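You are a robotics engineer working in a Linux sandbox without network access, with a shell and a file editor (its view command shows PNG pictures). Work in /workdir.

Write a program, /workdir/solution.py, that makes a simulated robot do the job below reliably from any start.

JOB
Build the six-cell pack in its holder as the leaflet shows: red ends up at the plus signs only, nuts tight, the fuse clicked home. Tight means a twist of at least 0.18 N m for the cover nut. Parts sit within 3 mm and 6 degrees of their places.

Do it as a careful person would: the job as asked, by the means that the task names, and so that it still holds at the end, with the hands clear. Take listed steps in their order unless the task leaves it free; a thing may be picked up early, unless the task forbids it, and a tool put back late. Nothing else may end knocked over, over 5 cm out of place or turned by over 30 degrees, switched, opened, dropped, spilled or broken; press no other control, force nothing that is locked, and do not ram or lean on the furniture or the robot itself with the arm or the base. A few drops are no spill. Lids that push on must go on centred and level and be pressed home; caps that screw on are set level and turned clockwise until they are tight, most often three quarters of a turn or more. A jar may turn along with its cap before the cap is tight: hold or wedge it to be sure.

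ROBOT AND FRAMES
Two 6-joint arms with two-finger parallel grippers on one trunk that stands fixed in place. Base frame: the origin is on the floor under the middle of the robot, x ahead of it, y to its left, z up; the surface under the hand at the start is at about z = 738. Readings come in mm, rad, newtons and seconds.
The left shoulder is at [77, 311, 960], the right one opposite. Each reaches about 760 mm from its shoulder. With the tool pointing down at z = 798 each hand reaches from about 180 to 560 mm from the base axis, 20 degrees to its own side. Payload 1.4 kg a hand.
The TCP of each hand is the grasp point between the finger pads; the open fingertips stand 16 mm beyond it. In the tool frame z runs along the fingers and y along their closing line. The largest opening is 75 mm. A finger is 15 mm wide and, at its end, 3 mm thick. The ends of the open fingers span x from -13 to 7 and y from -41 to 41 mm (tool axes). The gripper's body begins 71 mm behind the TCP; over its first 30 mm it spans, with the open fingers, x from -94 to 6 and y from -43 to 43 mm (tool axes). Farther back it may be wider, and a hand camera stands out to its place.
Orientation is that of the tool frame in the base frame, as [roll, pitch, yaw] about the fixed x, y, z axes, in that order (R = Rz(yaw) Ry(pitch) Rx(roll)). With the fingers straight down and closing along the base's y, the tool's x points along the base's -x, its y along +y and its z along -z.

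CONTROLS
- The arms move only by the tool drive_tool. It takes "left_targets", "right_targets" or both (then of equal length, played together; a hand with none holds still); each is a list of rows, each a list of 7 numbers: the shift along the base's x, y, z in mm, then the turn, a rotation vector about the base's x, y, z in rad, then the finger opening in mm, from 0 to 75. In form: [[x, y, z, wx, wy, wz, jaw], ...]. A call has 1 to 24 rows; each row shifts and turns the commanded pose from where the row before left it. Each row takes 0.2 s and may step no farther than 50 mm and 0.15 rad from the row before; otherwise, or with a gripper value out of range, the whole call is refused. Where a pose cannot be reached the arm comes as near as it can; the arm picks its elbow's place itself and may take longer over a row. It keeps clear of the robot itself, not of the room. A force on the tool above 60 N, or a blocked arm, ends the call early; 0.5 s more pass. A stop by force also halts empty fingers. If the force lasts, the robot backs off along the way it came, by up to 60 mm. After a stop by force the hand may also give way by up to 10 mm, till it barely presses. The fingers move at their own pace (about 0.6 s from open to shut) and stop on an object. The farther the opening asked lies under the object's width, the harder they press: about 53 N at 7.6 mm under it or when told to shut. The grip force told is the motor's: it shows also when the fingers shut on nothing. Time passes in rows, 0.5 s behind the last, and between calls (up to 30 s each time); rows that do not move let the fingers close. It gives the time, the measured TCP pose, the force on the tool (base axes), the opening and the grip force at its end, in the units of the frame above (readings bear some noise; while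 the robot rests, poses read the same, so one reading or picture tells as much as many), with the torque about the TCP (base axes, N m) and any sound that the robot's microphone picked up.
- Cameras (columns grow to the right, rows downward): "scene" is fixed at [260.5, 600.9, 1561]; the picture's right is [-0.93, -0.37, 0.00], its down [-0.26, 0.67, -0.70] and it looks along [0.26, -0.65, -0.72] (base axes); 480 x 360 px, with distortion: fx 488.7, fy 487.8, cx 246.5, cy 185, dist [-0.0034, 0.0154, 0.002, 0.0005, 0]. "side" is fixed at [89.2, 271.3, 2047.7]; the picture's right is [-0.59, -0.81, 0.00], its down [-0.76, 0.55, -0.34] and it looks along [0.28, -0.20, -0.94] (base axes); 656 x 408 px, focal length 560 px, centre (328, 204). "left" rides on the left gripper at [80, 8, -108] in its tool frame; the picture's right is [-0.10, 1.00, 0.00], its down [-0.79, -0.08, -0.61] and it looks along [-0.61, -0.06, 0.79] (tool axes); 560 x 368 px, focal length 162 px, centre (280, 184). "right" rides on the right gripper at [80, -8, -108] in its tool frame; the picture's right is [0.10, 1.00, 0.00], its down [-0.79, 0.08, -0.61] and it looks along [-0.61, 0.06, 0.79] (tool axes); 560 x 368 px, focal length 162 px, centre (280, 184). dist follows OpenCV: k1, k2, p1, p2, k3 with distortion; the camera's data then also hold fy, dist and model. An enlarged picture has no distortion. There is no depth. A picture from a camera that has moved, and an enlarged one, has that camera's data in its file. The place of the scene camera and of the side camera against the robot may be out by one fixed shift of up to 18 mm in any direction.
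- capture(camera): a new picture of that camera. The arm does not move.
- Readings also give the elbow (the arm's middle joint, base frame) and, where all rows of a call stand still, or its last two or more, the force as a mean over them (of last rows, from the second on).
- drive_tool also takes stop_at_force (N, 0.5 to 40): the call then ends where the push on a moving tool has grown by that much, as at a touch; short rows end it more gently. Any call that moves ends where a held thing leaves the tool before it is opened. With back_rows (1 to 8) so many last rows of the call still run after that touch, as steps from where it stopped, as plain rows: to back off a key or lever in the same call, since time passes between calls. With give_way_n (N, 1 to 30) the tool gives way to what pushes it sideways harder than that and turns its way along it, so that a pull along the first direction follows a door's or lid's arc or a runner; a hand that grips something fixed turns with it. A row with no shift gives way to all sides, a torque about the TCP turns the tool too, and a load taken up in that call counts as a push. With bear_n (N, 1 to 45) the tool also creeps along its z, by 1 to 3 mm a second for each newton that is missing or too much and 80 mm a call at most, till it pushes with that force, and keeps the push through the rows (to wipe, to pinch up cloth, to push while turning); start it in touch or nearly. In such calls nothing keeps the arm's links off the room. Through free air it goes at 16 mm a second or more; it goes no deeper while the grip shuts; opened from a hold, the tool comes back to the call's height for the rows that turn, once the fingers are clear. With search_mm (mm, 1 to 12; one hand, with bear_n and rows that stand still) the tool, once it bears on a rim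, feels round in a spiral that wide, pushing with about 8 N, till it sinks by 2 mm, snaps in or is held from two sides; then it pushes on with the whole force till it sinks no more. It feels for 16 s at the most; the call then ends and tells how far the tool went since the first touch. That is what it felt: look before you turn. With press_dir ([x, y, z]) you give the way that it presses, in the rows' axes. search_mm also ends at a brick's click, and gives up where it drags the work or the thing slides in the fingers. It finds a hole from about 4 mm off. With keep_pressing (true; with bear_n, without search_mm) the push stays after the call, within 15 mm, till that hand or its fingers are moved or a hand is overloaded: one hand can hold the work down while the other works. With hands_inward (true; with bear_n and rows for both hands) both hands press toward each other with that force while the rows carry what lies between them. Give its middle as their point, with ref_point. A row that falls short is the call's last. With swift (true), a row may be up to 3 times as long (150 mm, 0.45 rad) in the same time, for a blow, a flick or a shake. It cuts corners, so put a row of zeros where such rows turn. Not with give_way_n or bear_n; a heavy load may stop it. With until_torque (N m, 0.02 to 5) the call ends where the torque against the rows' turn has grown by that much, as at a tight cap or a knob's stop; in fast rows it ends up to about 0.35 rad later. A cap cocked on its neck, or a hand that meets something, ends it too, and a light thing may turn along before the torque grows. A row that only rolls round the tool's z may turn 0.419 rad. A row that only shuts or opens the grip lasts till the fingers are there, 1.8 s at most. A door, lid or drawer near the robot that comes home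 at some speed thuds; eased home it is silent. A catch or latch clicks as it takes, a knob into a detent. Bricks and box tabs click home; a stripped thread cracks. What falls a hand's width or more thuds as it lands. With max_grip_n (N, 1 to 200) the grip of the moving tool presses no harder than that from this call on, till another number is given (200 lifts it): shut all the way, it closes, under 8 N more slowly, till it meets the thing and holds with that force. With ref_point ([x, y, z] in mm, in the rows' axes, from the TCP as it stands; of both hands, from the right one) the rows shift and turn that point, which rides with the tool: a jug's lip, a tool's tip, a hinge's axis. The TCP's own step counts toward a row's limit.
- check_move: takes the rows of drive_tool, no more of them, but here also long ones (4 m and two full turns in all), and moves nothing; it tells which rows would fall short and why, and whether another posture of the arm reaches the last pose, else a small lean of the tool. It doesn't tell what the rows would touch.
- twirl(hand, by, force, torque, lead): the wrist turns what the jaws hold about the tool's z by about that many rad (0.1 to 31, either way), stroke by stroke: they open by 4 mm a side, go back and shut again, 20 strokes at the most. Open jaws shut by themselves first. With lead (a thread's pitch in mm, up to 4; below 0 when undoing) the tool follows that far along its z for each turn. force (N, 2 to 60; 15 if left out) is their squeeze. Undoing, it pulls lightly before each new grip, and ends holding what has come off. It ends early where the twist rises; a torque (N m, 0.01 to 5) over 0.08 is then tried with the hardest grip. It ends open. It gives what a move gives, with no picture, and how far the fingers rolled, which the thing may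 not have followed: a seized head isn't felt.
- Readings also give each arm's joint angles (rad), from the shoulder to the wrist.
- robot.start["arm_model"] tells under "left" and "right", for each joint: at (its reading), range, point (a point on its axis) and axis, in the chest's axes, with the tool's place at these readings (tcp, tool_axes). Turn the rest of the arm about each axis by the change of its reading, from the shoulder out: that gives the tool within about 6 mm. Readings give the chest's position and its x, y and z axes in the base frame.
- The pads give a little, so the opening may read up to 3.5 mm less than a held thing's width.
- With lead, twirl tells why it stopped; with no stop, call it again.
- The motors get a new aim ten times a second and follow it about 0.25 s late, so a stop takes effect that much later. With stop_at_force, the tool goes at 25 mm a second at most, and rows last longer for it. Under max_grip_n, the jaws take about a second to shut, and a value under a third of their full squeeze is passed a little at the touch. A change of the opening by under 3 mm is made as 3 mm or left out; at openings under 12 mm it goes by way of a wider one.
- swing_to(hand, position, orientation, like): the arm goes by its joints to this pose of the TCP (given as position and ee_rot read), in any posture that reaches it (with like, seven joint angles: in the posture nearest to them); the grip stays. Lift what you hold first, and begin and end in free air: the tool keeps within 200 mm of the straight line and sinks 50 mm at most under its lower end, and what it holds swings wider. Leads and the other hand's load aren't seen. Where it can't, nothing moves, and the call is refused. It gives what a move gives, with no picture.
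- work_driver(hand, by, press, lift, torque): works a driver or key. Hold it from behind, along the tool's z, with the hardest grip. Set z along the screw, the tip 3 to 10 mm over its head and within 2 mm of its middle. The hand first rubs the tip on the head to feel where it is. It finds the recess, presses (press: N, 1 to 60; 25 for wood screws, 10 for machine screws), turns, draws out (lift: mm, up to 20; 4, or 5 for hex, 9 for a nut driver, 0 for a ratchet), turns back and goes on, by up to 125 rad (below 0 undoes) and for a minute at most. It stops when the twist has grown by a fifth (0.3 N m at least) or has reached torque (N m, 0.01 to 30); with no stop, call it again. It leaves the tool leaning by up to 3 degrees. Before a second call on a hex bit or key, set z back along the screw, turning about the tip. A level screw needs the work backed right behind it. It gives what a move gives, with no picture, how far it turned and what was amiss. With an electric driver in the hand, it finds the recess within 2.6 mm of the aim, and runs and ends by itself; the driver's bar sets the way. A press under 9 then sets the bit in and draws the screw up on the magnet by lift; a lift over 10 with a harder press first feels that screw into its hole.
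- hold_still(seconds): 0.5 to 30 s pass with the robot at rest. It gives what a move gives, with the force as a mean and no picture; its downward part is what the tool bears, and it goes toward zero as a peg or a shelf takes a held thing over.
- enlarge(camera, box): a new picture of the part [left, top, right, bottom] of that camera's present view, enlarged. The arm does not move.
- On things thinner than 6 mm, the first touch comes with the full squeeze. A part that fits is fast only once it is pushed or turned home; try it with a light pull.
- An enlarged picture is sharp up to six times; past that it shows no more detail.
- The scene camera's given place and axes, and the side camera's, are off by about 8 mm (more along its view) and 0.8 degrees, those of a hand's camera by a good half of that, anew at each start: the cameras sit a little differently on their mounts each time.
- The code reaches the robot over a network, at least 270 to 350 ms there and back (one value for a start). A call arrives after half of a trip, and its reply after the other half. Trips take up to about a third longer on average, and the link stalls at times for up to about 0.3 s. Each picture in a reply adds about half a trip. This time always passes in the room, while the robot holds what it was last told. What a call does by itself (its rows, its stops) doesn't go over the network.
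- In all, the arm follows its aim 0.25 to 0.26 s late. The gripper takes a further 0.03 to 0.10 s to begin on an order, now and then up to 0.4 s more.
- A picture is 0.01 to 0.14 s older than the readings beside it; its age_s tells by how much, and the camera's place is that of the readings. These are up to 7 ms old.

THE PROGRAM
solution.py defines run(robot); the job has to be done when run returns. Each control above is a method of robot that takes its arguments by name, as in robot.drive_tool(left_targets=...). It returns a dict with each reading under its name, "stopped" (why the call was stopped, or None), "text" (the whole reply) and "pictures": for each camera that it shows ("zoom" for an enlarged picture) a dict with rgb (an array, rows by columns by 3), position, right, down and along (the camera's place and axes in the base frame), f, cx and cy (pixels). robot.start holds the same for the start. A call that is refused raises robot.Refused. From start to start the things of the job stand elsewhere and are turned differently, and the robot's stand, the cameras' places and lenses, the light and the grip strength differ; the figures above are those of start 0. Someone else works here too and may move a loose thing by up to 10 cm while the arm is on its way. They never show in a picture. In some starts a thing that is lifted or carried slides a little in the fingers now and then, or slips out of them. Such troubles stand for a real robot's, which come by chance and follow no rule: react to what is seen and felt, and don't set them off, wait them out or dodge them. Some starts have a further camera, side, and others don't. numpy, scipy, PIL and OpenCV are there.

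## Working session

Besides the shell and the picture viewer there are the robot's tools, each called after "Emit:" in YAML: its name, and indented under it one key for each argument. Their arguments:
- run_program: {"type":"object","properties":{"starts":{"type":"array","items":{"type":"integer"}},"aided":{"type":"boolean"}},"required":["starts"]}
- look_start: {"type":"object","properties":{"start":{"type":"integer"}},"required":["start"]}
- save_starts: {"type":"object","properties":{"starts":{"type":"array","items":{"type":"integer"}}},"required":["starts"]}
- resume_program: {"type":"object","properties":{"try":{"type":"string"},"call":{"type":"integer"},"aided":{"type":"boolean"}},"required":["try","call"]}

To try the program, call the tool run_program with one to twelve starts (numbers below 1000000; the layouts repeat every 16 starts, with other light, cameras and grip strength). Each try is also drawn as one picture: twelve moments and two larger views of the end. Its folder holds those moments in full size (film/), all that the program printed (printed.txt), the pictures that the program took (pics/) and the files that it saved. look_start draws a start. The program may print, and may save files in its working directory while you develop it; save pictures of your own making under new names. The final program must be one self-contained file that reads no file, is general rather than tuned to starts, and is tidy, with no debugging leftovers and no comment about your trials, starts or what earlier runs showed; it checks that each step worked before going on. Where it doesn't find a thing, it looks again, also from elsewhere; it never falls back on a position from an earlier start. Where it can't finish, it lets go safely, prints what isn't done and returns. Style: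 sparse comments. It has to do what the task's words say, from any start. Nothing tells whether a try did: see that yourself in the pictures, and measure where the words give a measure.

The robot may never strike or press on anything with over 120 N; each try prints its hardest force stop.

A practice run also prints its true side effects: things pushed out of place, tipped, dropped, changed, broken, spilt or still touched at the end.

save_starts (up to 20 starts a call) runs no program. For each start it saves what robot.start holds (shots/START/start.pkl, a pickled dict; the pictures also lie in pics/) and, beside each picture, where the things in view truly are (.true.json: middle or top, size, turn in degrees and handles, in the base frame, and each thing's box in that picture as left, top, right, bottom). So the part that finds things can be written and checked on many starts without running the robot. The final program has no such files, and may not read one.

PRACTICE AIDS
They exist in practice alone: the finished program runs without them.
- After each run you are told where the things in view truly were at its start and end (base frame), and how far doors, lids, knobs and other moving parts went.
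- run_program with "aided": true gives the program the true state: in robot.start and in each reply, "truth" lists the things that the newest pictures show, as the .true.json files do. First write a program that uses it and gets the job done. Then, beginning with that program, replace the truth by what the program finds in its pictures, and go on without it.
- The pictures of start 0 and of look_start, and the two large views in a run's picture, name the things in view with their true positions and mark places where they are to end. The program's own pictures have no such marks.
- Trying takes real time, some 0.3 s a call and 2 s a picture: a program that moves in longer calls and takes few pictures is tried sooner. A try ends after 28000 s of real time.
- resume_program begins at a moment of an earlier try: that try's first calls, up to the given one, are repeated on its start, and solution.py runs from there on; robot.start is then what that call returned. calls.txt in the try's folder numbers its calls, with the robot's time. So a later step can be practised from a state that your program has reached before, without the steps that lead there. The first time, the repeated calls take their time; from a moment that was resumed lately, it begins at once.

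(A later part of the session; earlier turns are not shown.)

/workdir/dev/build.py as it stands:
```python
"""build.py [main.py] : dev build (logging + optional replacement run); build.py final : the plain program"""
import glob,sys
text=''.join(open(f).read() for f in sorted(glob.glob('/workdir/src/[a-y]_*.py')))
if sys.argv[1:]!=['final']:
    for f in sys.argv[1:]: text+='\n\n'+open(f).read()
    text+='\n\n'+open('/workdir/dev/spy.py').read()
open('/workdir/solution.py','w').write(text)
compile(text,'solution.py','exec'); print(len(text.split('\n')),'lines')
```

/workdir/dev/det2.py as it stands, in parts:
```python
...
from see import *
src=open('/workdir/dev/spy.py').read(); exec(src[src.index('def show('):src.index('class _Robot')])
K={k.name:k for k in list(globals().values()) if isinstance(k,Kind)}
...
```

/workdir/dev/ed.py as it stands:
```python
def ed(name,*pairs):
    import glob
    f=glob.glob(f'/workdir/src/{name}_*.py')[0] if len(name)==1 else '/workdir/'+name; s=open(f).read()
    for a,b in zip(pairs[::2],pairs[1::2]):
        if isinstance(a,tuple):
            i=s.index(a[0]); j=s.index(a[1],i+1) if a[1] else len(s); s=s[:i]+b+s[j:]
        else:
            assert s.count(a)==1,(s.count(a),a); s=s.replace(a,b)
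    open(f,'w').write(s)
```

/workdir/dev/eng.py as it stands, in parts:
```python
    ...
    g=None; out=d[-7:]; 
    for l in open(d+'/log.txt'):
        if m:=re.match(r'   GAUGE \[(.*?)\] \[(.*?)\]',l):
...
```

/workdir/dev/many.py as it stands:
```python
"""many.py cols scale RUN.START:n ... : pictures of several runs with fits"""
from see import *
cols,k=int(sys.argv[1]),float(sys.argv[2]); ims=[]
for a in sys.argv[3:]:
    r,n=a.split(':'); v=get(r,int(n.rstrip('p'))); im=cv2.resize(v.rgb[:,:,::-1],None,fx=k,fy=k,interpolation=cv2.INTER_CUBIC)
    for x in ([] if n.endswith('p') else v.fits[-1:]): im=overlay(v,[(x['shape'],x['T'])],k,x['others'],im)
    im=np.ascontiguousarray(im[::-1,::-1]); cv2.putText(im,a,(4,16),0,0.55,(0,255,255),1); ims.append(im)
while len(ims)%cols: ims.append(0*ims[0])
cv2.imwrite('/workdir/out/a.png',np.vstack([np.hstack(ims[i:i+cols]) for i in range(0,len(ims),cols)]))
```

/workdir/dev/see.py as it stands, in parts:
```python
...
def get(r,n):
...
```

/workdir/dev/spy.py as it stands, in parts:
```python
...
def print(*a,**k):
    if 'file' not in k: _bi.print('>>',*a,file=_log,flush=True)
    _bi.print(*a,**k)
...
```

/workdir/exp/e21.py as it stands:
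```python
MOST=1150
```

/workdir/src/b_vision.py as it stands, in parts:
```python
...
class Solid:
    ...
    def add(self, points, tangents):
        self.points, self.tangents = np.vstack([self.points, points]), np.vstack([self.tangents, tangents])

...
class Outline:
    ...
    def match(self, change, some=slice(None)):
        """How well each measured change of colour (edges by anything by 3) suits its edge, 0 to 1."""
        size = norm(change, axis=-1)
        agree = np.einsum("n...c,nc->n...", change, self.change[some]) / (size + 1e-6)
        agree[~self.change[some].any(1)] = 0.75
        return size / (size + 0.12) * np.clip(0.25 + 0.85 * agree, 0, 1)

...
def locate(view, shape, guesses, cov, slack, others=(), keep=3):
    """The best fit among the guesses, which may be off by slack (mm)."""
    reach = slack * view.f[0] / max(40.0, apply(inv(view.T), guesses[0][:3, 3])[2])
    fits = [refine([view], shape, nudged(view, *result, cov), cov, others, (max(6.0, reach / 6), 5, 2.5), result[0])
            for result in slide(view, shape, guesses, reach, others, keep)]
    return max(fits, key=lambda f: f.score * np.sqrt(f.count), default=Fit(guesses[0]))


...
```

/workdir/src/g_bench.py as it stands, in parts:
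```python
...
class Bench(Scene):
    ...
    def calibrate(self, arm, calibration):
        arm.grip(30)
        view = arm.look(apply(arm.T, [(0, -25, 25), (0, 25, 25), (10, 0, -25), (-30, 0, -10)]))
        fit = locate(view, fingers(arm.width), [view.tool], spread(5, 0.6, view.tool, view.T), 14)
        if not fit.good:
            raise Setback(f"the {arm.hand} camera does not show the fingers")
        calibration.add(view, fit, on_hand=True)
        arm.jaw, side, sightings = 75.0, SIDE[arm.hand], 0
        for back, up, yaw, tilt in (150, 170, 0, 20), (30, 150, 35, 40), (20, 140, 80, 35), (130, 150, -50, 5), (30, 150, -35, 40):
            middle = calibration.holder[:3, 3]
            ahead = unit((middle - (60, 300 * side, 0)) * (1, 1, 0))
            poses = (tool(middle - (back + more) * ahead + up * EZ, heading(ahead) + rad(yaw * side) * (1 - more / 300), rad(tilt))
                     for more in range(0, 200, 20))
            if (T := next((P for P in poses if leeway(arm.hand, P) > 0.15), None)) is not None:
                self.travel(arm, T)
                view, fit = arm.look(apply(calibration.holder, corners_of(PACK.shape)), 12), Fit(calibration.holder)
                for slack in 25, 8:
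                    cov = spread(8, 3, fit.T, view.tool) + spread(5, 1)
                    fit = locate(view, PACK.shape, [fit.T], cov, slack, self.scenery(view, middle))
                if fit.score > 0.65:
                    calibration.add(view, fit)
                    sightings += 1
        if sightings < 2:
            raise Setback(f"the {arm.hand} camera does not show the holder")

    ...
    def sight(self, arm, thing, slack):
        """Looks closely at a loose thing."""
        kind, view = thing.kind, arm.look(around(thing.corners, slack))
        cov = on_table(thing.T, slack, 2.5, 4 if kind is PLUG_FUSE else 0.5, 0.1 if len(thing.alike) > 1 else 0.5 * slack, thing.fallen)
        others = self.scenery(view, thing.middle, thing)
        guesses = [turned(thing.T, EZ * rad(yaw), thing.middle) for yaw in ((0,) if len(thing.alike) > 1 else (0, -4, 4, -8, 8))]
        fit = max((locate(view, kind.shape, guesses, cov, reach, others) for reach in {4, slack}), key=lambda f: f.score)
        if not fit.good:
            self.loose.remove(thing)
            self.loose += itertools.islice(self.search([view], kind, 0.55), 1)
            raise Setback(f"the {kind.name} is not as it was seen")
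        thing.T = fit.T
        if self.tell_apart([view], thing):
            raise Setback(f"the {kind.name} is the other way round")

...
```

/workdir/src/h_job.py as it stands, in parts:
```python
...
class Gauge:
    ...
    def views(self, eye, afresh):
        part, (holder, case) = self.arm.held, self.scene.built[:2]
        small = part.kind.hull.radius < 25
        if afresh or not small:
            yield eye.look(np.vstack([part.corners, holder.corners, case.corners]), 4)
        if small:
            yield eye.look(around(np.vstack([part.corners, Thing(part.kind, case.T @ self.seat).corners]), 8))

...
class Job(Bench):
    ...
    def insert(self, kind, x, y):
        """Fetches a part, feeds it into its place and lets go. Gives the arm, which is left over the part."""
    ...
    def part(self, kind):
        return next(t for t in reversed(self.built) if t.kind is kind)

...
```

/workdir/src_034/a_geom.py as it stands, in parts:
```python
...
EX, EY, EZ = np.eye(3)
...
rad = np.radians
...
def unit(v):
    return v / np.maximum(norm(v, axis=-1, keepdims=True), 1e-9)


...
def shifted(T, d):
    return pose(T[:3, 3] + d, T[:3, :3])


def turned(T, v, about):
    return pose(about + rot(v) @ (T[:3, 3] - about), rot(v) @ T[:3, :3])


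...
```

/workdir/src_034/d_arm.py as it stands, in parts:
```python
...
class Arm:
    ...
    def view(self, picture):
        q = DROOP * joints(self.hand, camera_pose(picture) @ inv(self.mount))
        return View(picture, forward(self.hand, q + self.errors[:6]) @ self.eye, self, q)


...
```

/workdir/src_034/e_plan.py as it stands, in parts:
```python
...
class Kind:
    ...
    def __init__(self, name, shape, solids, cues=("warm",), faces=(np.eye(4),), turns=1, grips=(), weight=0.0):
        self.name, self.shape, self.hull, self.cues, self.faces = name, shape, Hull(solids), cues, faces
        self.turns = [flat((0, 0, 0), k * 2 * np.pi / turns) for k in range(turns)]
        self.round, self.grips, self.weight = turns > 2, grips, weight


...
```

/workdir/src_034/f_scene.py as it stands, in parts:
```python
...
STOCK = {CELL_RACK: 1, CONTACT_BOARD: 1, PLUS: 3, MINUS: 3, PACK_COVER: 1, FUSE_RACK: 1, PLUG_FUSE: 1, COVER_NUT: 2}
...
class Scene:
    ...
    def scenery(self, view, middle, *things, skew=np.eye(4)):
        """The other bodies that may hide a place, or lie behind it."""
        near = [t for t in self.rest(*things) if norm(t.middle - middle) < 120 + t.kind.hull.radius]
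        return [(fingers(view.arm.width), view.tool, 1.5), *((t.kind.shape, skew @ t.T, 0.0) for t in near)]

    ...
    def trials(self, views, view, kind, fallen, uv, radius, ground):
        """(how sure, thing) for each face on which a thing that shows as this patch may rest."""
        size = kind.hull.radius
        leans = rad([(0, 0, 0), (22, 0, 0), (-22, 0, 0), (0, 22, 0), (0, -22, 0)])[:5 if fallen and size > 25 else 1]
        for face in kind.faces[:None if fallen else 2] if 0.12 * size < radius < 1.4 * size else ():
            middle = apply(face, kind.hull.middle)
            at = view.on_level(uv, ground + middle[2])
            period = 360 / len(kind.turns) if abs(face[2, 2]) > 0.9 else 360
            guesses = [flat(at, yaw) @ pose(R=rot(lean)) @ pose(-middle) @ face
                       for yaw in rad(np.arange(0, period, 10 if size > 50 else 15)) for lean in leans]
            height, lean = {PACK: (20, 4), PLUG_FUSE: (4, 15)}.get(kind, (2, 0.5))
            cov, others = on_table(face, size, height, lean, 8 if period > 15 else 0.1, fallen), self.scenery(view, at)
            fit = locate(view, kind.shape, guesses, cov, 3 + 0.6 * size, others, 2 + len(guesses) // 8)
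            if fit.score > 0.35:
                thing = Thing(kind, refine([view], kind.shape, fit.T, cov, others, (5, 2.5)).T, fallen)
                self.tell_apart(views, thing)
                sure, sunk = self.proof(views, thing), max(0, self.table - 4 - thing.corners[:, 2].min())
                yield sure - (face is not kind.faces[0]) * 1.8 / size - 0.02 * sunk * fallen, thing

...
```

```bash
cd /workdir && cat > /tmp/e.py <<'EOF'
import sys; sys.path.insert(0,'/workdir/dev')
from ed import ed
ed('g',('        others = self.scenery(view, thing.middle, thing)\n        guesses','        if not fit.good:\n            self.loose.remove'),
'''        others, ray = self.scenery(view, thing.middle, thing), unit(thing.middle - view.T[:3, 3])
        yaws, depths = (0,) if len(thing.alike) > 1 else rad((0, -4, 4)), (0,) if kind.small else (0, -6, 6)
        fit, T = locate(view, kind.shape, [thing.T], cov, slack, others), thing.T
        for _ in range(1 if kind.small else 2):
            guesses = [shifted(turned(T, EZ * yaw, thing.middle), ray * depth) for yaw in yaws for depth in depths]
            fit = max(fit, locate(view, kind.shape, guesses, cov, 4, others, 4), key=lambda f: f.score)
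            T = fit.T
''')
ed('e','self.round, self.grips, self.weight = turns > 2, grips, weight','self.round, self.small, self.grips, self.weight = turns > 2, self.hull.radius < 25, grips, weight')
ed('f','[:5 if fallen and size > 25 else 1]','[:5 if fallen and not kind.small else 1]')
ed('h','''        small = part.kind.hull.radius < 25
        if afresh or not small:''','''        if afresh or not part.kind.small:''','        if small:\n','        if part.kind.small:\n')
EOF
python /tmp/e.py; cat > /tmp/s.py <<'EOF'
import sys; sys.path.insert(0,'/workdir/dev')
from see import *
import re
print([(k.name,k.small) for k in STOCK])
out=collections.defaultdict(list)
for d in sorted(glob.glob('/workdir/runs/03[345]_*')):
    r=d.split('/')[-1].replace('_start','.'); seen=set()
    for l in open(d+'/log.txt'):
        if (m:=re.match(r'  @(\d+) (sight_held)<(\S+) (\S+) s(\S+) n(\d+) ',l)) and m[1] not in seen:
            seen.add(m[1])
            if float(m[5])>0.75: continue
            v=get(r,int(m[1]))
            f=[locate(v,x['shape'],x['guesses'],x['cov'],x['slack'],x['others'],k) for x,k in zip(v.fits,(2,4))]
            out[m[4]].append((round(f[0].score,2),round(f[1].score,2),r+':'+m[1]))
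for k,v in out.items(): print(k,len(v),*[f'{a}/{b}@{c}' for a,b,c in sorted(v)[:7]])
EOF
python /tmp/s.py
```

```text
[('cell block', np.False_), ('contact board', np.False_), ('red-up cell', np.False_), ('red-down cell', np.False_), ('cover', np.False_), ('fuse block', np.False_), ('fuse', np.True_), ('nut', np.True_)]
MINUS_CELL 53 0.62/0.62@034.42:157 0.67/0.7@033.31:219 0.67/0.78@034.40:227 0.69/0.73@034.30:192 0.69/0.74@033.23:149 0.7/0.69@034.18:192 0.7/0.7@034.40:195
FUSE 97 0.35/0.78@033.19:633 0.62/0.74@034.36:634 0.72/0.68@033.22:664 0.72/0.9@034.40:768 0.72/0.93@035.30:129 0.73/0.85@035.31:134 0.74/0.82@035.21:107
COVER 41 0.53/0.96@033.26:362 0.59/0.63@034.21:322 0.61/0.65@034.29:326 0.62/0.82@034.33:387 0.64/0.64@034.30:380 0.65/0.79@033.17:430 0.65/0.84@034.42:335
PLUS_CELL 11 0.18/0.23@033.25:51 0.7/0.79@034.33:59 0.71/0.81@033.28:120 0.71/0.83@034.29:55 0.75/0.76@034.33:94 0.75/0.77@034.40:126 0.75/0.84@034.42:55
BOARD 19 0.35/0.53@033.24:280 0.61/0.68@034.40:300 0.65/0.65@034.40:303 0.73/0.51@034.42:269 0.77/0.75@033.24:341 0.82/0.8@033.24:344 0.82/0.82@034.42:295
NUT 2 0.76/0.75@034.37:499 0.81/0.81@033.21:532
```

```bash
cd /workdir && python dev/build.py exp/e21.py
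```

```text
1835 lines
```

Emit:
run_program:
  starts: [32,35,38,39,41,43,44,45,46,47,49,56]
  aided: true

```text
start 32: the program ran to its end; ended at 1394 s after 763 calls; force stops 0; side effects: none; picture: runs/036_start32/film.png
truly, at the start (base frame, mm): round cell middle [355.0, 91.0, 773.0], turned 73.0 degrees; round cell middle [462.0, 180.0, 779.0], turned 180.0 degrees; round cell middle [426.0, 180.0, 779.0], turned 180.0 degrees; round cell middle [534.0, 179.0, 779.0], turned 180.0 degrees; round cell middle [637.0, 9.0, 773.0], turned -22.0 degrees; round cell middle [570.0, 179.0, 779.0], turned 180.0 degrees; contact board middle [298.0, -80.0, 742.0], turned 0.0 degrees; pack cover middle [569.0, -236.0, 772.0], turned 86.0 degrees; cover nut middle [429.0, -84.0, 744.0], turned 43.0 degrees; cover nut middle [461.0, -161.0, 744.0], turned 156.0 degrees; plug-in fuse middle [398.0, -25.0, 743.0], turned -121.0 degrees; cell case middle [530.0, -80.0, 795.0], turned -97.0 degrees; fuse block middle [466.0, 58.0, 747.0], turned -97.0 degrees; cell block middle [480.0, 179.0, 751.0], turned 0.0 degrees
truly, at the end (base frame, mm): round cell middle [542.0, -77.0, 786.0], turned 41.0 degrees; round cell middle [539.0, -101.0, 786.0], turned 174.0 degrees; round cell middle [521.0, -49.0, 786.0], turned -131.0 degrees; round cell middle [546.0, -52.0, 786.0], turned 142.0 degrees; round cell middle [515.0, -98.0, 786.0], turned -41.0 degrees; round cell middle [518.0, -74.0, 786.0], turned 143.0 degrees; contact board middle [531.0, -75.0, 825.0], turned -97.0 degrees; pack cover middle [531.0, -75.0, 811.0], turned 83.0 degrees; cover nut middle [525.0, -121.0, 838.0], turned 87.0 degrees; cover nut middle [536.0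, -30.0, 838.0], turned 110.0 degrees; plug-in fuse middle [531.0, -75.0, 849.0], turned 82.0 degrees; cell block middle [477.0, 178.0, 751.0], turned 0.0 degrees; fuse block middle [466.0, 58.0, 747.0], turned -97.0 degrees
The pack is built.

start 35: the program ran to its end; ended at 1236 s after 717 calls; force stops 0; side effects: none; picture: runs/036_start35/film.png
truly, at the start (base frame, mm): round cell middle [414.0, 415.0, 765.0], turned -156.0 degrees; round cell middle [523.0, 264.0, 771.0], turned -180.0 degrees; round cell middle [367.0, 138.0, 765.0], turned 40.0 degrees; round cell middle [595.0, 264.0, 771.0], turned -180.0 degrees; round cell middle [632.0, 341.0, 765.0], turned -129.0 degrees; round cell middle [631.0, 264.0, 771.0], turned -180.0 degrees; contact board middle [315.0, -6.0, 734.0], turned -129.0 degrees; pack cover middle [457.0, -262.0, 763.0], turned 76.0 degrees; cover nut middle [446.0, -33.0, 736.0], turned 126.0 degrees; cover nut middle [481.0, -87.0, 736.0], turned 141.0 degrees; plug-in fuse middle [512.0, 192.0, 739.0], turned -29.0 degrees; fuse block middle [482.0, 190.0, 739.0], turned -96.0 degrees; cell block middle [541.0, 264.0, 743.0], turned 0.0 degrees; cell case middle [529.0, 59.0, 787.0], turned -92.0 degrees
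truly, at the end (base frame, mm): round cell middle [517.0, 89.0, 778.0], turned -126.0 degrees; round cell middle [516.0, 65.0, 778.0], turned 134.0 degrees; round cell middle [540.0, 63.0, 778.0], turned 31.0 degrees; round cell middle [540.0, 39.0, 778.0], turned 135.0 degrees; round cell middle [515.0, 40.0, 778.0], turned 145.0 degrees; round cell middle [542.0, 88.0, 778.0], turned 132.0 degrees; contact board middle [529.0, 64.0, 817.0], turned -91.0 degrees; pack cover middle [529.0, 65.0, 802.0], turned 88.0 degrees; cover nut middle [527.0, 18.0, 830.0], turned 27.0 degrees; cover nut middle [530.0, 110.0, 830.0], turned 122.0 degrees; plug-in fuse middle [529.0, 65.0, 841.0], turned 88.0 degrees; fuse block middle [479.0, 191.0, 739.0], turned -97.0 degrees; cell block middle [541.0, 264.0, 743.0], turned 0.0 degrees
The pack is built.

start 38: the program ran to its end; ended at 1310 s after 708 calls; force stops 0; side effects: none; picture: runs/036_start38/film.png
truly, at the start (base frame, mm): 
truly, at the end (base frame, mm): 
The pack is built.

start 39: the program ran to its end; ended at 1264 s after 676 calls; force stops 0; side effects: none; picture: runs/036_start39/film.png
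truly, at the start (base frame, mm): round cell middle [509.0, 186.0, 769.0], turned -63.0 degrees; round cell middle [489.0, 94.0, 775.0], turned 180.0 degrees; round cell middle [427.0, 164.0, 769.0], turned -46.0 degrees; round cell middle [561.0, 93.0, 775.0], turned 180.0 degrees; round cell middle [610.0, 171.0, 769.0], turned 109.0 degrees; round cell middle [597.0, 93.0, 775.0], turned 180.0 degrees; contact board middle [334.0, -79.0, 738.0], turned -65.0 degrees; pack cover middle [388.0, -240.0, 767.0], turned 118.0 degrees; cover nut middle [513.0, -254.0, 740.0], turned 25.0 degrees; cover nut middle [503.0, -392.0, 740.0], turned -83.0 degrees; plug-in fuse middle [297.0, 16.0, 738.0], turned 74.0 degrees; fuse block middle [426.0, 4.0, 743.0], turned -90.0 degrees; cell case middle [505.0, -126.0, 791.0], turned -90.0 degrees; cell block middle [507.0, 93.0, 747.0], turned 0.0 degrees
truly, at the end (base frame, mm): round cell middle [493.0, -96.0, 782.0], turned -34.0 degrees; round cell middle [517.0, -97.0, 782.0], turned 165.0 degrees; round cell middle [517.0, -121.0, 782.0], turned -80.0 degrees; round cell middle [517.0, -146.0, 782.0], turned 149.0 degrees; round cell middle [493.0, -145.0, 782.0], turned 92.0 degrees; round cell middle [493.0, -121.0, 782.0], turned 150.0 degrees; contact board middle [506.0, -122.0, 821.0], turned -90.0 degrees; pack cover middle [506.0, -121.0, 806.0], turned -90.0 degrees; cover nut middle [506.0, -75.0, 833.0], turned -29.0 degrees; cover nut middle [505.0, -167.0, 833.0], turned -76.0 degrees; plug-in fuse middle [506.0, -120.0, 845.0], turned 90.0 degrees; video antenna middle [460.0, 698.0, 777.0], turned -90.0 degrees; cell case middle [505.0, -126.0, 791.0], turned -90.0 degrees; cell block middle [500.0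, 95.0, 747.0], turned 0.0 degrees
The pack is built.

start 41: the program ran to its end; ended at 1373 s after 725 calls; force stops 0; side effects: none; picture: runs/036_start41/film.png
truly, at the start (base frame, mm): round cell middle [470.0, 75.0, 773.0], turned 178.0 degrees; round cell middle [541.0, 72.0, 773.0], turned 178.0 degrees; round cell middle [409.0, 112.0, 767.0], turned 104.0 degrees; round cell middle [613.0, 70.0, 773.0], turned 178.0 degrees; round cell middle [550.0, 138.0, 767.0], turned -98.0 degrees; round cell middle [649.0, 68.0, 773.0], turned 178.0 degrees; contact board middle [358.0, -176.0, 736.0], turned 173.0 degrees; pack cover middle [663.0, -62.0, 765.0], turned 131.0 degrees; cover nut middle [584.0, -272.0, 738.0], turned -161.0 degrees; cover nut middle [547.0, -358.0, 738.0], turned 167.0 degrees; plug-in fuse middle [344.0, -59.0, 736.0], turned -110.0 degrees; cell case middle [548.0, -140.0, 789.0], turned -95.0 degrees; fuse block middle [480.0, -4.0, 741.0], turned -95.0 degrees; cell block middle [559.0, 72.0, 745.0], turned -2.0 degrees; video antenna middle [568.0, 685.0, 775.0], turned -95.0 degrees
truly, at the end (base frame, mm): round cell middle [539.0, -109.0, 780.0], turned -141.0 degrees; round cell middle [563.0, -112.0, 780.0], turned 173.0 degrees; round cell middle [561.0, -136.0, 780.0], turned 79.0 degrees; round cell middle [559.0, -161.0, 780.0], turned -169.0 degrees; round cell middle [535.0, -158.0, 780.0], turned -133.0 degrees; round cell middle [536.0, -134.0, 780.0], turned 140.0 degrees; contact board middle [549.0, -135.0, 819.0], turned -95.0 degrees; pack cover middle [549.0, -136.0, 804.0], turned -95.0 degrees; cover nut middle [553.0, -90.0, 832.0], turned 170.0 degrees; cover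 nut middle [544.0, -181.0, 832.0], turned -178.0 degrees; plug-in fuse middle [549.0, -135.0, 843.0], turned 86.0 degrees; cell case middle [548.0, -140.0, 789.0], turned -95.0 degrees; video antenna middle [568.0, 685.0, 775.0], turned -95.0 degrees
The pack is built.

start 43: the program ran to its end; ended at 1376 s after 749 calls; force stops 0; side effects: none; picture: runs/036_start43/film.png
truly, at the start (base frame, mm): round cell middle [300.0, 87.0, 770.0], turned -2.0 degrees; round cell middle [516.0, 109.0, 776.0], turned 180.0 degrees; round cell middle [534.0, 211.0, 770.0], turned 4.0 degrees; round cell middle [588.0, 109.0, 776.0], turned 180.0 degrees; round cell middle [632.0, -38.0, 770.0], turned 175.0 degrees; round cell middle [624.0, 108.0, 776.0], turned 180.0 degrees; contact board middle [362.0, -155.0, 739.0], turned -56.0 degrees; pack cover middle [618.0, -136.0, 768.0], turned -96.0 degrees; cover nut middle [418.0, -256.0, 741.0], turned 55.0 degrees; cover nut middle [455.0, -352.0, 741.0], turned 65.0 degrees; plug-in fuse middle [541.0, 39.0, 739.0], turned 0.0 degrees; fuse block middle [436.0, 32.0, 744.0], turned -93.0 degrees; cell case middle [509.0, -101.0, 792.0], turned -93.0 degrees; cell block middle [534.0, 109.0, 748.0], turned 0.0 degrees
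truly, at the end (base frame, mm): round cell middle [522.0, -97.0, 783.0], turned -37.0 degrees; round cell middle [523.0, -72.0, 783.0], turned 176.0 degrees; round cell middle [499.0, -71.0, 783.0], turned 31.0 degrees; round cell middle [521.0, -121.0, 783.0], turned 145.0 degrees; round cell middle [497.0, -120.0, 783.0], turned 143.0 degrees; round cell middle [498.0, -96.0, 783.0], turned 147.0 degrees; contact board middle [511.0, -96.0, 822.0], turned -93.0 degrees; pack cover middle [511.0, -96.0, 807.0], turned -93.0 degrees; cover nut middle [508.0, -142.0, 834.0], turned 71.0 degrees; cover nut middle [513.0, -50.0, 834.0], turned 88.0 degrees; plug-in fuse middle [511.0, -95.0, 845.0], turned 87.0 degrees; video antenna middle [501.0, 724.0, 778.0], turned -93.0 degrees; cell case middle [510.0, -101.0, 792.0], turned -93.0 degrees; cell block middle [531.0, 109.0, 748.0], turned 0.0 degrees
The pack is built.

start 44: the program ran to its end; ended at 1323 s after 732 calls; force stops 0; side effects: none; picture: runs/036_start44/film.png
truly, at the start (base frame, mm): 
truly, at the end (base frame, mm): 
The pack is built.

start 45: the program ran to its end; ended at 1345 s after 755 calls; force stops 1, the hardest at 60 N; side effects: none; picture: runs/036_start45/film.png
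truly, at the start (base frame, mm): round cell middle [387.0, 366.0, 771.0], turned 166.0 degrees; round cell middle [457.0, 349.0, 771.0], turned 166.0 degrees; round cell middle [331.0, 167.0, 765.0], turned -85.0 degrees; round cell middle [527.0, 332.0, 771.0], turned 166.0 degrees; round cell middle [539.0, 232.0, 765.0], turned 9.0 degrees; round cell middle [562.0, 323.0, 771.0], turned 166.0 degrees; contact board middle [469.0, -232.0, 734.0], turned 30.0 degrees; pack cover middle [631.0, 66.0, 764.0], turned 117.0 degrees; cover nut middle [479.0, -96.0, 736.0], turned 63.0 degrees; cover nut middle [610.0, -144.0, 736.0], turned -160.0 degrees; plug-in fuse middle [451.0, 87.0, 741.0], turned 50.0 degrees; cell block middle [475.0, 344.0, 743.0], turned -14.0 degrees; fuse block middle [424.0, 200.0, 739.0], turned -85.0 degrees
truly, at the end (base frame, mm): round cell middle [500.0, 107.0, 778.0], turned -163.0 degrees; round cell middle [502.0, 82.0, 778.0], turned 126.0 degrees; round cell middle [527.0, 85.0, 778.0], turned -76.0 degrees; round cell middle [529.0, 61.0, 778.0], turned 128.0 degrees; round cell middle [505.0, 58.0, 778.0], turned -59.0 degrees; round cell middle [524.0, 109.0, 778.0], turned 128.0 degrees; contact board middle [515.0, 84.0, 817.0], turned -84.0 degrees; pack cover middle [515.0, 83.0, 803.0], turned 96.0 degrees; cover nut middle [519.0, 37.0, 830.0], turned 18.0 degrees; cover nut middle [510.0, 129.0, 830.0], turned -157.0 degrees; plug-in fuse middle [516.0, 83.0, 841.0], turned 95.0 degrees; cell block middle [474.0, 346.0, 743.0], turned -14.0 degrees; fuse block middle [424.0, 200.0, 739.0], turned -85.0 degrees
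fuse: stopped in row 1 (left hand): the force on the tool passed its limit at 60 N (the readings are from after the stop); the commanded pose is now the measured one
The pack is built.

start 46: the program ran to its end; ended at 1719 s after 916 calls; force stops 0; side effects: none; picture: runs/036_start46/film.png
truly, at the start (base frame, mm): round cell middle [331.0, 293.0, 778.0], turned 117.0 degrees; round cell middle [538.0, 255.0, 784.0], turned -175.0 degrees; round cell middle [381.0, 253.0, 778.0], turned -29.0 degrees; round cell middle [609.0, 261.0, 784.0], turned -175.0 degrees; round cell middle [536.0, 322.0, 778.0], turned -127.0 degrees; round cell middle [645.0, 264.0, 784.0], turned -175.0 degrees; contact board middle [355.0, 135.0, 747.0], turned -143.0 degrees; pack cover middle [670.0, 145.0, 776.0], turned -68.0 degrees; cover nut middle [471.0, -22.0, 749.0], turned 40.0 degrees; cover nut middle [587.0, -203.0, 749.0], turned -144.0 degrees; plug-in fuse middle [387.0, 179.0, 756.0], turned 91.0 degrees; fuse block middle [479.0, 157.0, 752.0], turned -86.0 degrees; cell case middle [569.0, 34.0, 800.0], turned -86.0 degrees; cell block middle [556.0, 257.0, 756.0], turned 5.0 degrees
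truly, at the end (base frame, mm): round cell middle [558.0, 14.0, 791.0], turned 90.0 degrees; round cell middle [579.0, 65.0, 791.0], turned 152.0 degrees; round cell middle [554.0, 63.0, 791.0], turned -32.0 degrees; round cell middle [583.0, 15.0, 791.0], turned 150.0 degrees; round cell middle [581.0, 40.0, 791.0], turned -142.0 degrees; round cell middle [556.0, 38.0, 791.0], turned 154.0 degrees; contact board middle [569.0, 39.0, 830.0], turned -86.0 degrees; pack cover middle [569.0, 40.0, 815.0], turned -86.0 degrees; cover nut middle [572.0, -7.0, 843.0], turned 12.0 degrees; cover nut middle [565.0, 85.0, 843.0], turned -172.0 degrees; plug-in fuse middle [569.0, 40.0, 854.0], turned -87.0 degrees; cell block middle [552.0, 257.0, 756.0], turned 5.0 degrees; fuse block middle [479.0, 157.0, 752.0], turned -86.0 degrees
fuse: the fuse is not as it was seen
The pack is built.

start 47: the program ran to its end; ended at 1329 s after 749 calls; force stops 0; side effects: none; picture: runs/036_start47/film.png
truly, at the start (base frame, mm): round cell middle [321.0, 119.0, 770.0], turned 12.0 degrees; round cell middle [514.0, 182.0, 776.0], turned -178.0 degrees; round cell middle [323.0, 211.0, 770.0], turned 146.0 degrees; round cell middle [586.0, 185.0, 776.0], turned -178.0 degrees; round cell middle [597.0, 92.0, 770.0], turned -57.0 degrees; round cell middle [622.0, 186.0, 776.0], turned -178.0 degrees; contact board middle [363.0, -25.0, 739.0], turned 36.0 degrees; pack cover middle [489.0, -319.0, 768.0], turned 85.0 degrees; cover nut middle [512.0, -129.0, 741.0], turned -54.0 degrees; cover nut middle [613.0, -232.0, 741.0], turned -35.0 degrees; plug-in fuse middle [369.0, 115.0, 739.0], turned -97.0 degrees; fuse block middle [465.0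, 99.0, 744.0], turned -90.0 degrees; cell block middle [532.0, 183.0, 748.0], turned 2.0 degrees; cell case middle [544.0, -31.0, 791.0], turned -90.0 degrees
truly, at the end (base frame, mm): round cell middle [556.0, -26.0, 783.0], turned -17.0 degrees; round cell middle [556.0, -50.0, 783.0], turned 149.0 degrees; round cell middle [532.0, -1.0, 783.0], turned 168.0 degrees; round cell middle [556.0, -1.0, 783.0], turned 150.0 degrees; round cell middle [531.0, -50.0, 783.0], turned -88.0 degrees; round cell middle [532.0, -26.0, 783.0], turned 149.0 degrees; contact board middle [545.0, -26.0, 821.0], turned -90.0 degrees; pack cover middle [544.0, -25.0, 807.0], turned 90.0 degrees; cover nut middle [544.0, 20.0, 834.0], turned -92.0 degrees; cover nut middle [544.0, -72.0, 834.0], turned -3.0 degrees; plug-in fuse middle [544.0, -26.0, 845.0], turned 91.0 degrees; cell block middle [529.0, 184.0, 748.0], turned 2.0 degrees; fuse block middle [465.0, 99.0, 744.0], turned -90.0 degrees
The pack is built.

start 49: the program ran to its end; ended at 1375 s after 739 calls; force stops 0; side effects: none; picture: runs/036_start49/film.png
truly, at the start (base frame, mm): round cell middle [343.0, 159.0, 780.0], turned -117.0 degrees; round cell middle [495.0, 290.0, 786.0], turned -171.0 degrees; round cell middle [385.0, 183.0, 780.0], turned -81.0 degrees; round cell middle [566.0, 301.0, 786.0], turned -171.0 degrees; round cell middle [683.0, 177.0, 780.0], turned 89.0 degrees; round cell middle [602.0, 307.0, 786.0], turned -171.0 degrees; contact board middle [457.0, -188.0, 749.0], turned 116.0 degrees; pack cover middle [660.0, 14.0, 778.0], turned 104.0 degrees; cover nut middle [482.0, -67.0, 751.0], turned -143.0 degrees; cover nut middle [550.0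, -72.0, 751.0], turned 95.0 degrees; plug-in fuse middle [354.0, 63.0, 749.0], turned 25.0 degrees; cell block middle [513.0, 293.0, 758.0], turned 9.0 degrees
truly, at the end (base frame, mm): round cell middle [574.0, 56.0, 793.0], turned -119.0 degrees; round cell middle [572.0, 81.0, 793.0], turned 154.0 degrees; round cell middle [547.0, 78.0, 793.0], turned -119.0 degrees; round cell middle [576.0, 31.0, 793.0], turned 151.0 degrees; round cell middle [551.0, 29.0, 793.0], turned 84.0 degrees; round cell middle [549.0, 54.0, 793.0], turned 152.0 degrees; contact board middle [562.0, 55.0, 832.0], turned -85.0 degrees; pack cover middle [561.0, 56.0, 817.0], turned 96.0 degrees; cover nut middle [565.0, 9.0, 845.0], turned 125.0 degrees; cover nut middle [557.0, 101.0, 845.0], turned 68.0 degrees; plug-in fuse middle [561.0, 55.0, 856.0], turned 96.0 degrees; cell block middle [513.0, 295.0, 758.0], turned 8.0 degrees; fuse block middle [470.0, 172.0, 754.0], turned -85.0 degrees
The pack is built.

start 56: the program ran to its end; ended at 1979 s after 1125 calls; force stops 0; side effects: none; picture: runs/036_start56/film.png
truly, at the start (base frame, mm): round cell middle [438.0, 266.0, 777.0], turned -130.0 degrees; round cell middle [561.0, 208.0, 783.0], turned -179.0 degrees; round cell middle [543.0, 297.0, 777.0], turned 48.0 degrees; round cell middle [633.0, 209.0, 783.0], turned -179.0 degrees; round cell middle [443.0, 108.0, 777.0], turned 21.0 degrees; round cell middle [669.0, 210.0, 783.0], turned -179.0 degrees; contact board middle [421.0, -33.0, 746.0], turned 87.0 degrees; pack cover middle [469.0, -314.0, 776.0], turned -115.0 degrees; cover nut middle [628.0, -126.0, 748.0], turned 27.0 degrees; cover nut middle [526.0, -184.0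, 748.0], turned 72.0 degrees; plug-in fuse middle [485.0, -30.0, 747.0], turned 28.0 degrees; fuse block middle [507.0, 105.0, 751.0], turned -89.0 degrees; cell block middle [579.0, 208.0, 755.0], turned 1.0 degrees; cell case middle [589.0, -23.0, 799.0], turned -89.0 degrees
truly, at the end (base frame, mm): round cell middle [577.0, 6.0, 790.0], turned -145.0 degrees; round cell middle [602.0, 7.0, 790.0], turned 149.0 degrees; round cell middle [577.0, -43.0, 790.0], turned 15.0 degrees; round cell middle [601.0, -43.0, 790.0], turned 169.0 degrees; round cell middle [601.0, -19.0, 790.0], turned -10.0 degrees; round cell middle [576.0, -19.0, 790.0], turned 166.0 degrees; contact board middle [590.0, -19.0, 829.0], turned -89.0 degrees; pack cover middle [590.0, -18.0, 815.0], turned -89.0 degrees; cover nut middle [588.0, 27.0, 842.0], turned -46.0 degrees; cover nut middle [590.0, -65.0, 842.0], turned 53.0 degrees; plug-in fuse middle [590.0, -18.0, 853.0], turned 90.0 degrees; cell block middle [572.0, 209.0, 755.0], turned 1.0 degrees; fuse block middle [507.0, 105.0, 751.0], turned -89.0 degrees
contact board: the contact board is not in the fingers as it was taken
contact board: the contact board is not in the fingers as it was taken
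contact board: the contact board is not in the fingers as it was taken
contact board: the contact board is not in the fingers as it was taken
The pack is built.
```

```bash
cd /workdir && cp -r src src_036 && wc -l src/* && ls runs | tail -15
```

```text
  132 src/a_geom.py
  328 src/b_vision.py
   65 src/c_shapes.py
  211 src/d_arm.py
  208 src/e_plan.py
  164 src/f_scene.py
  302 src/g_bench.py
  321 src/h_job.py
 1731 total
035_start30
035_start31
035_start42
036_start32
036_start35
036_start38
036_start39
036_start41
036_start43
036_start44
036_start45
036_start46
036_start47
036_start49
036_start56
```

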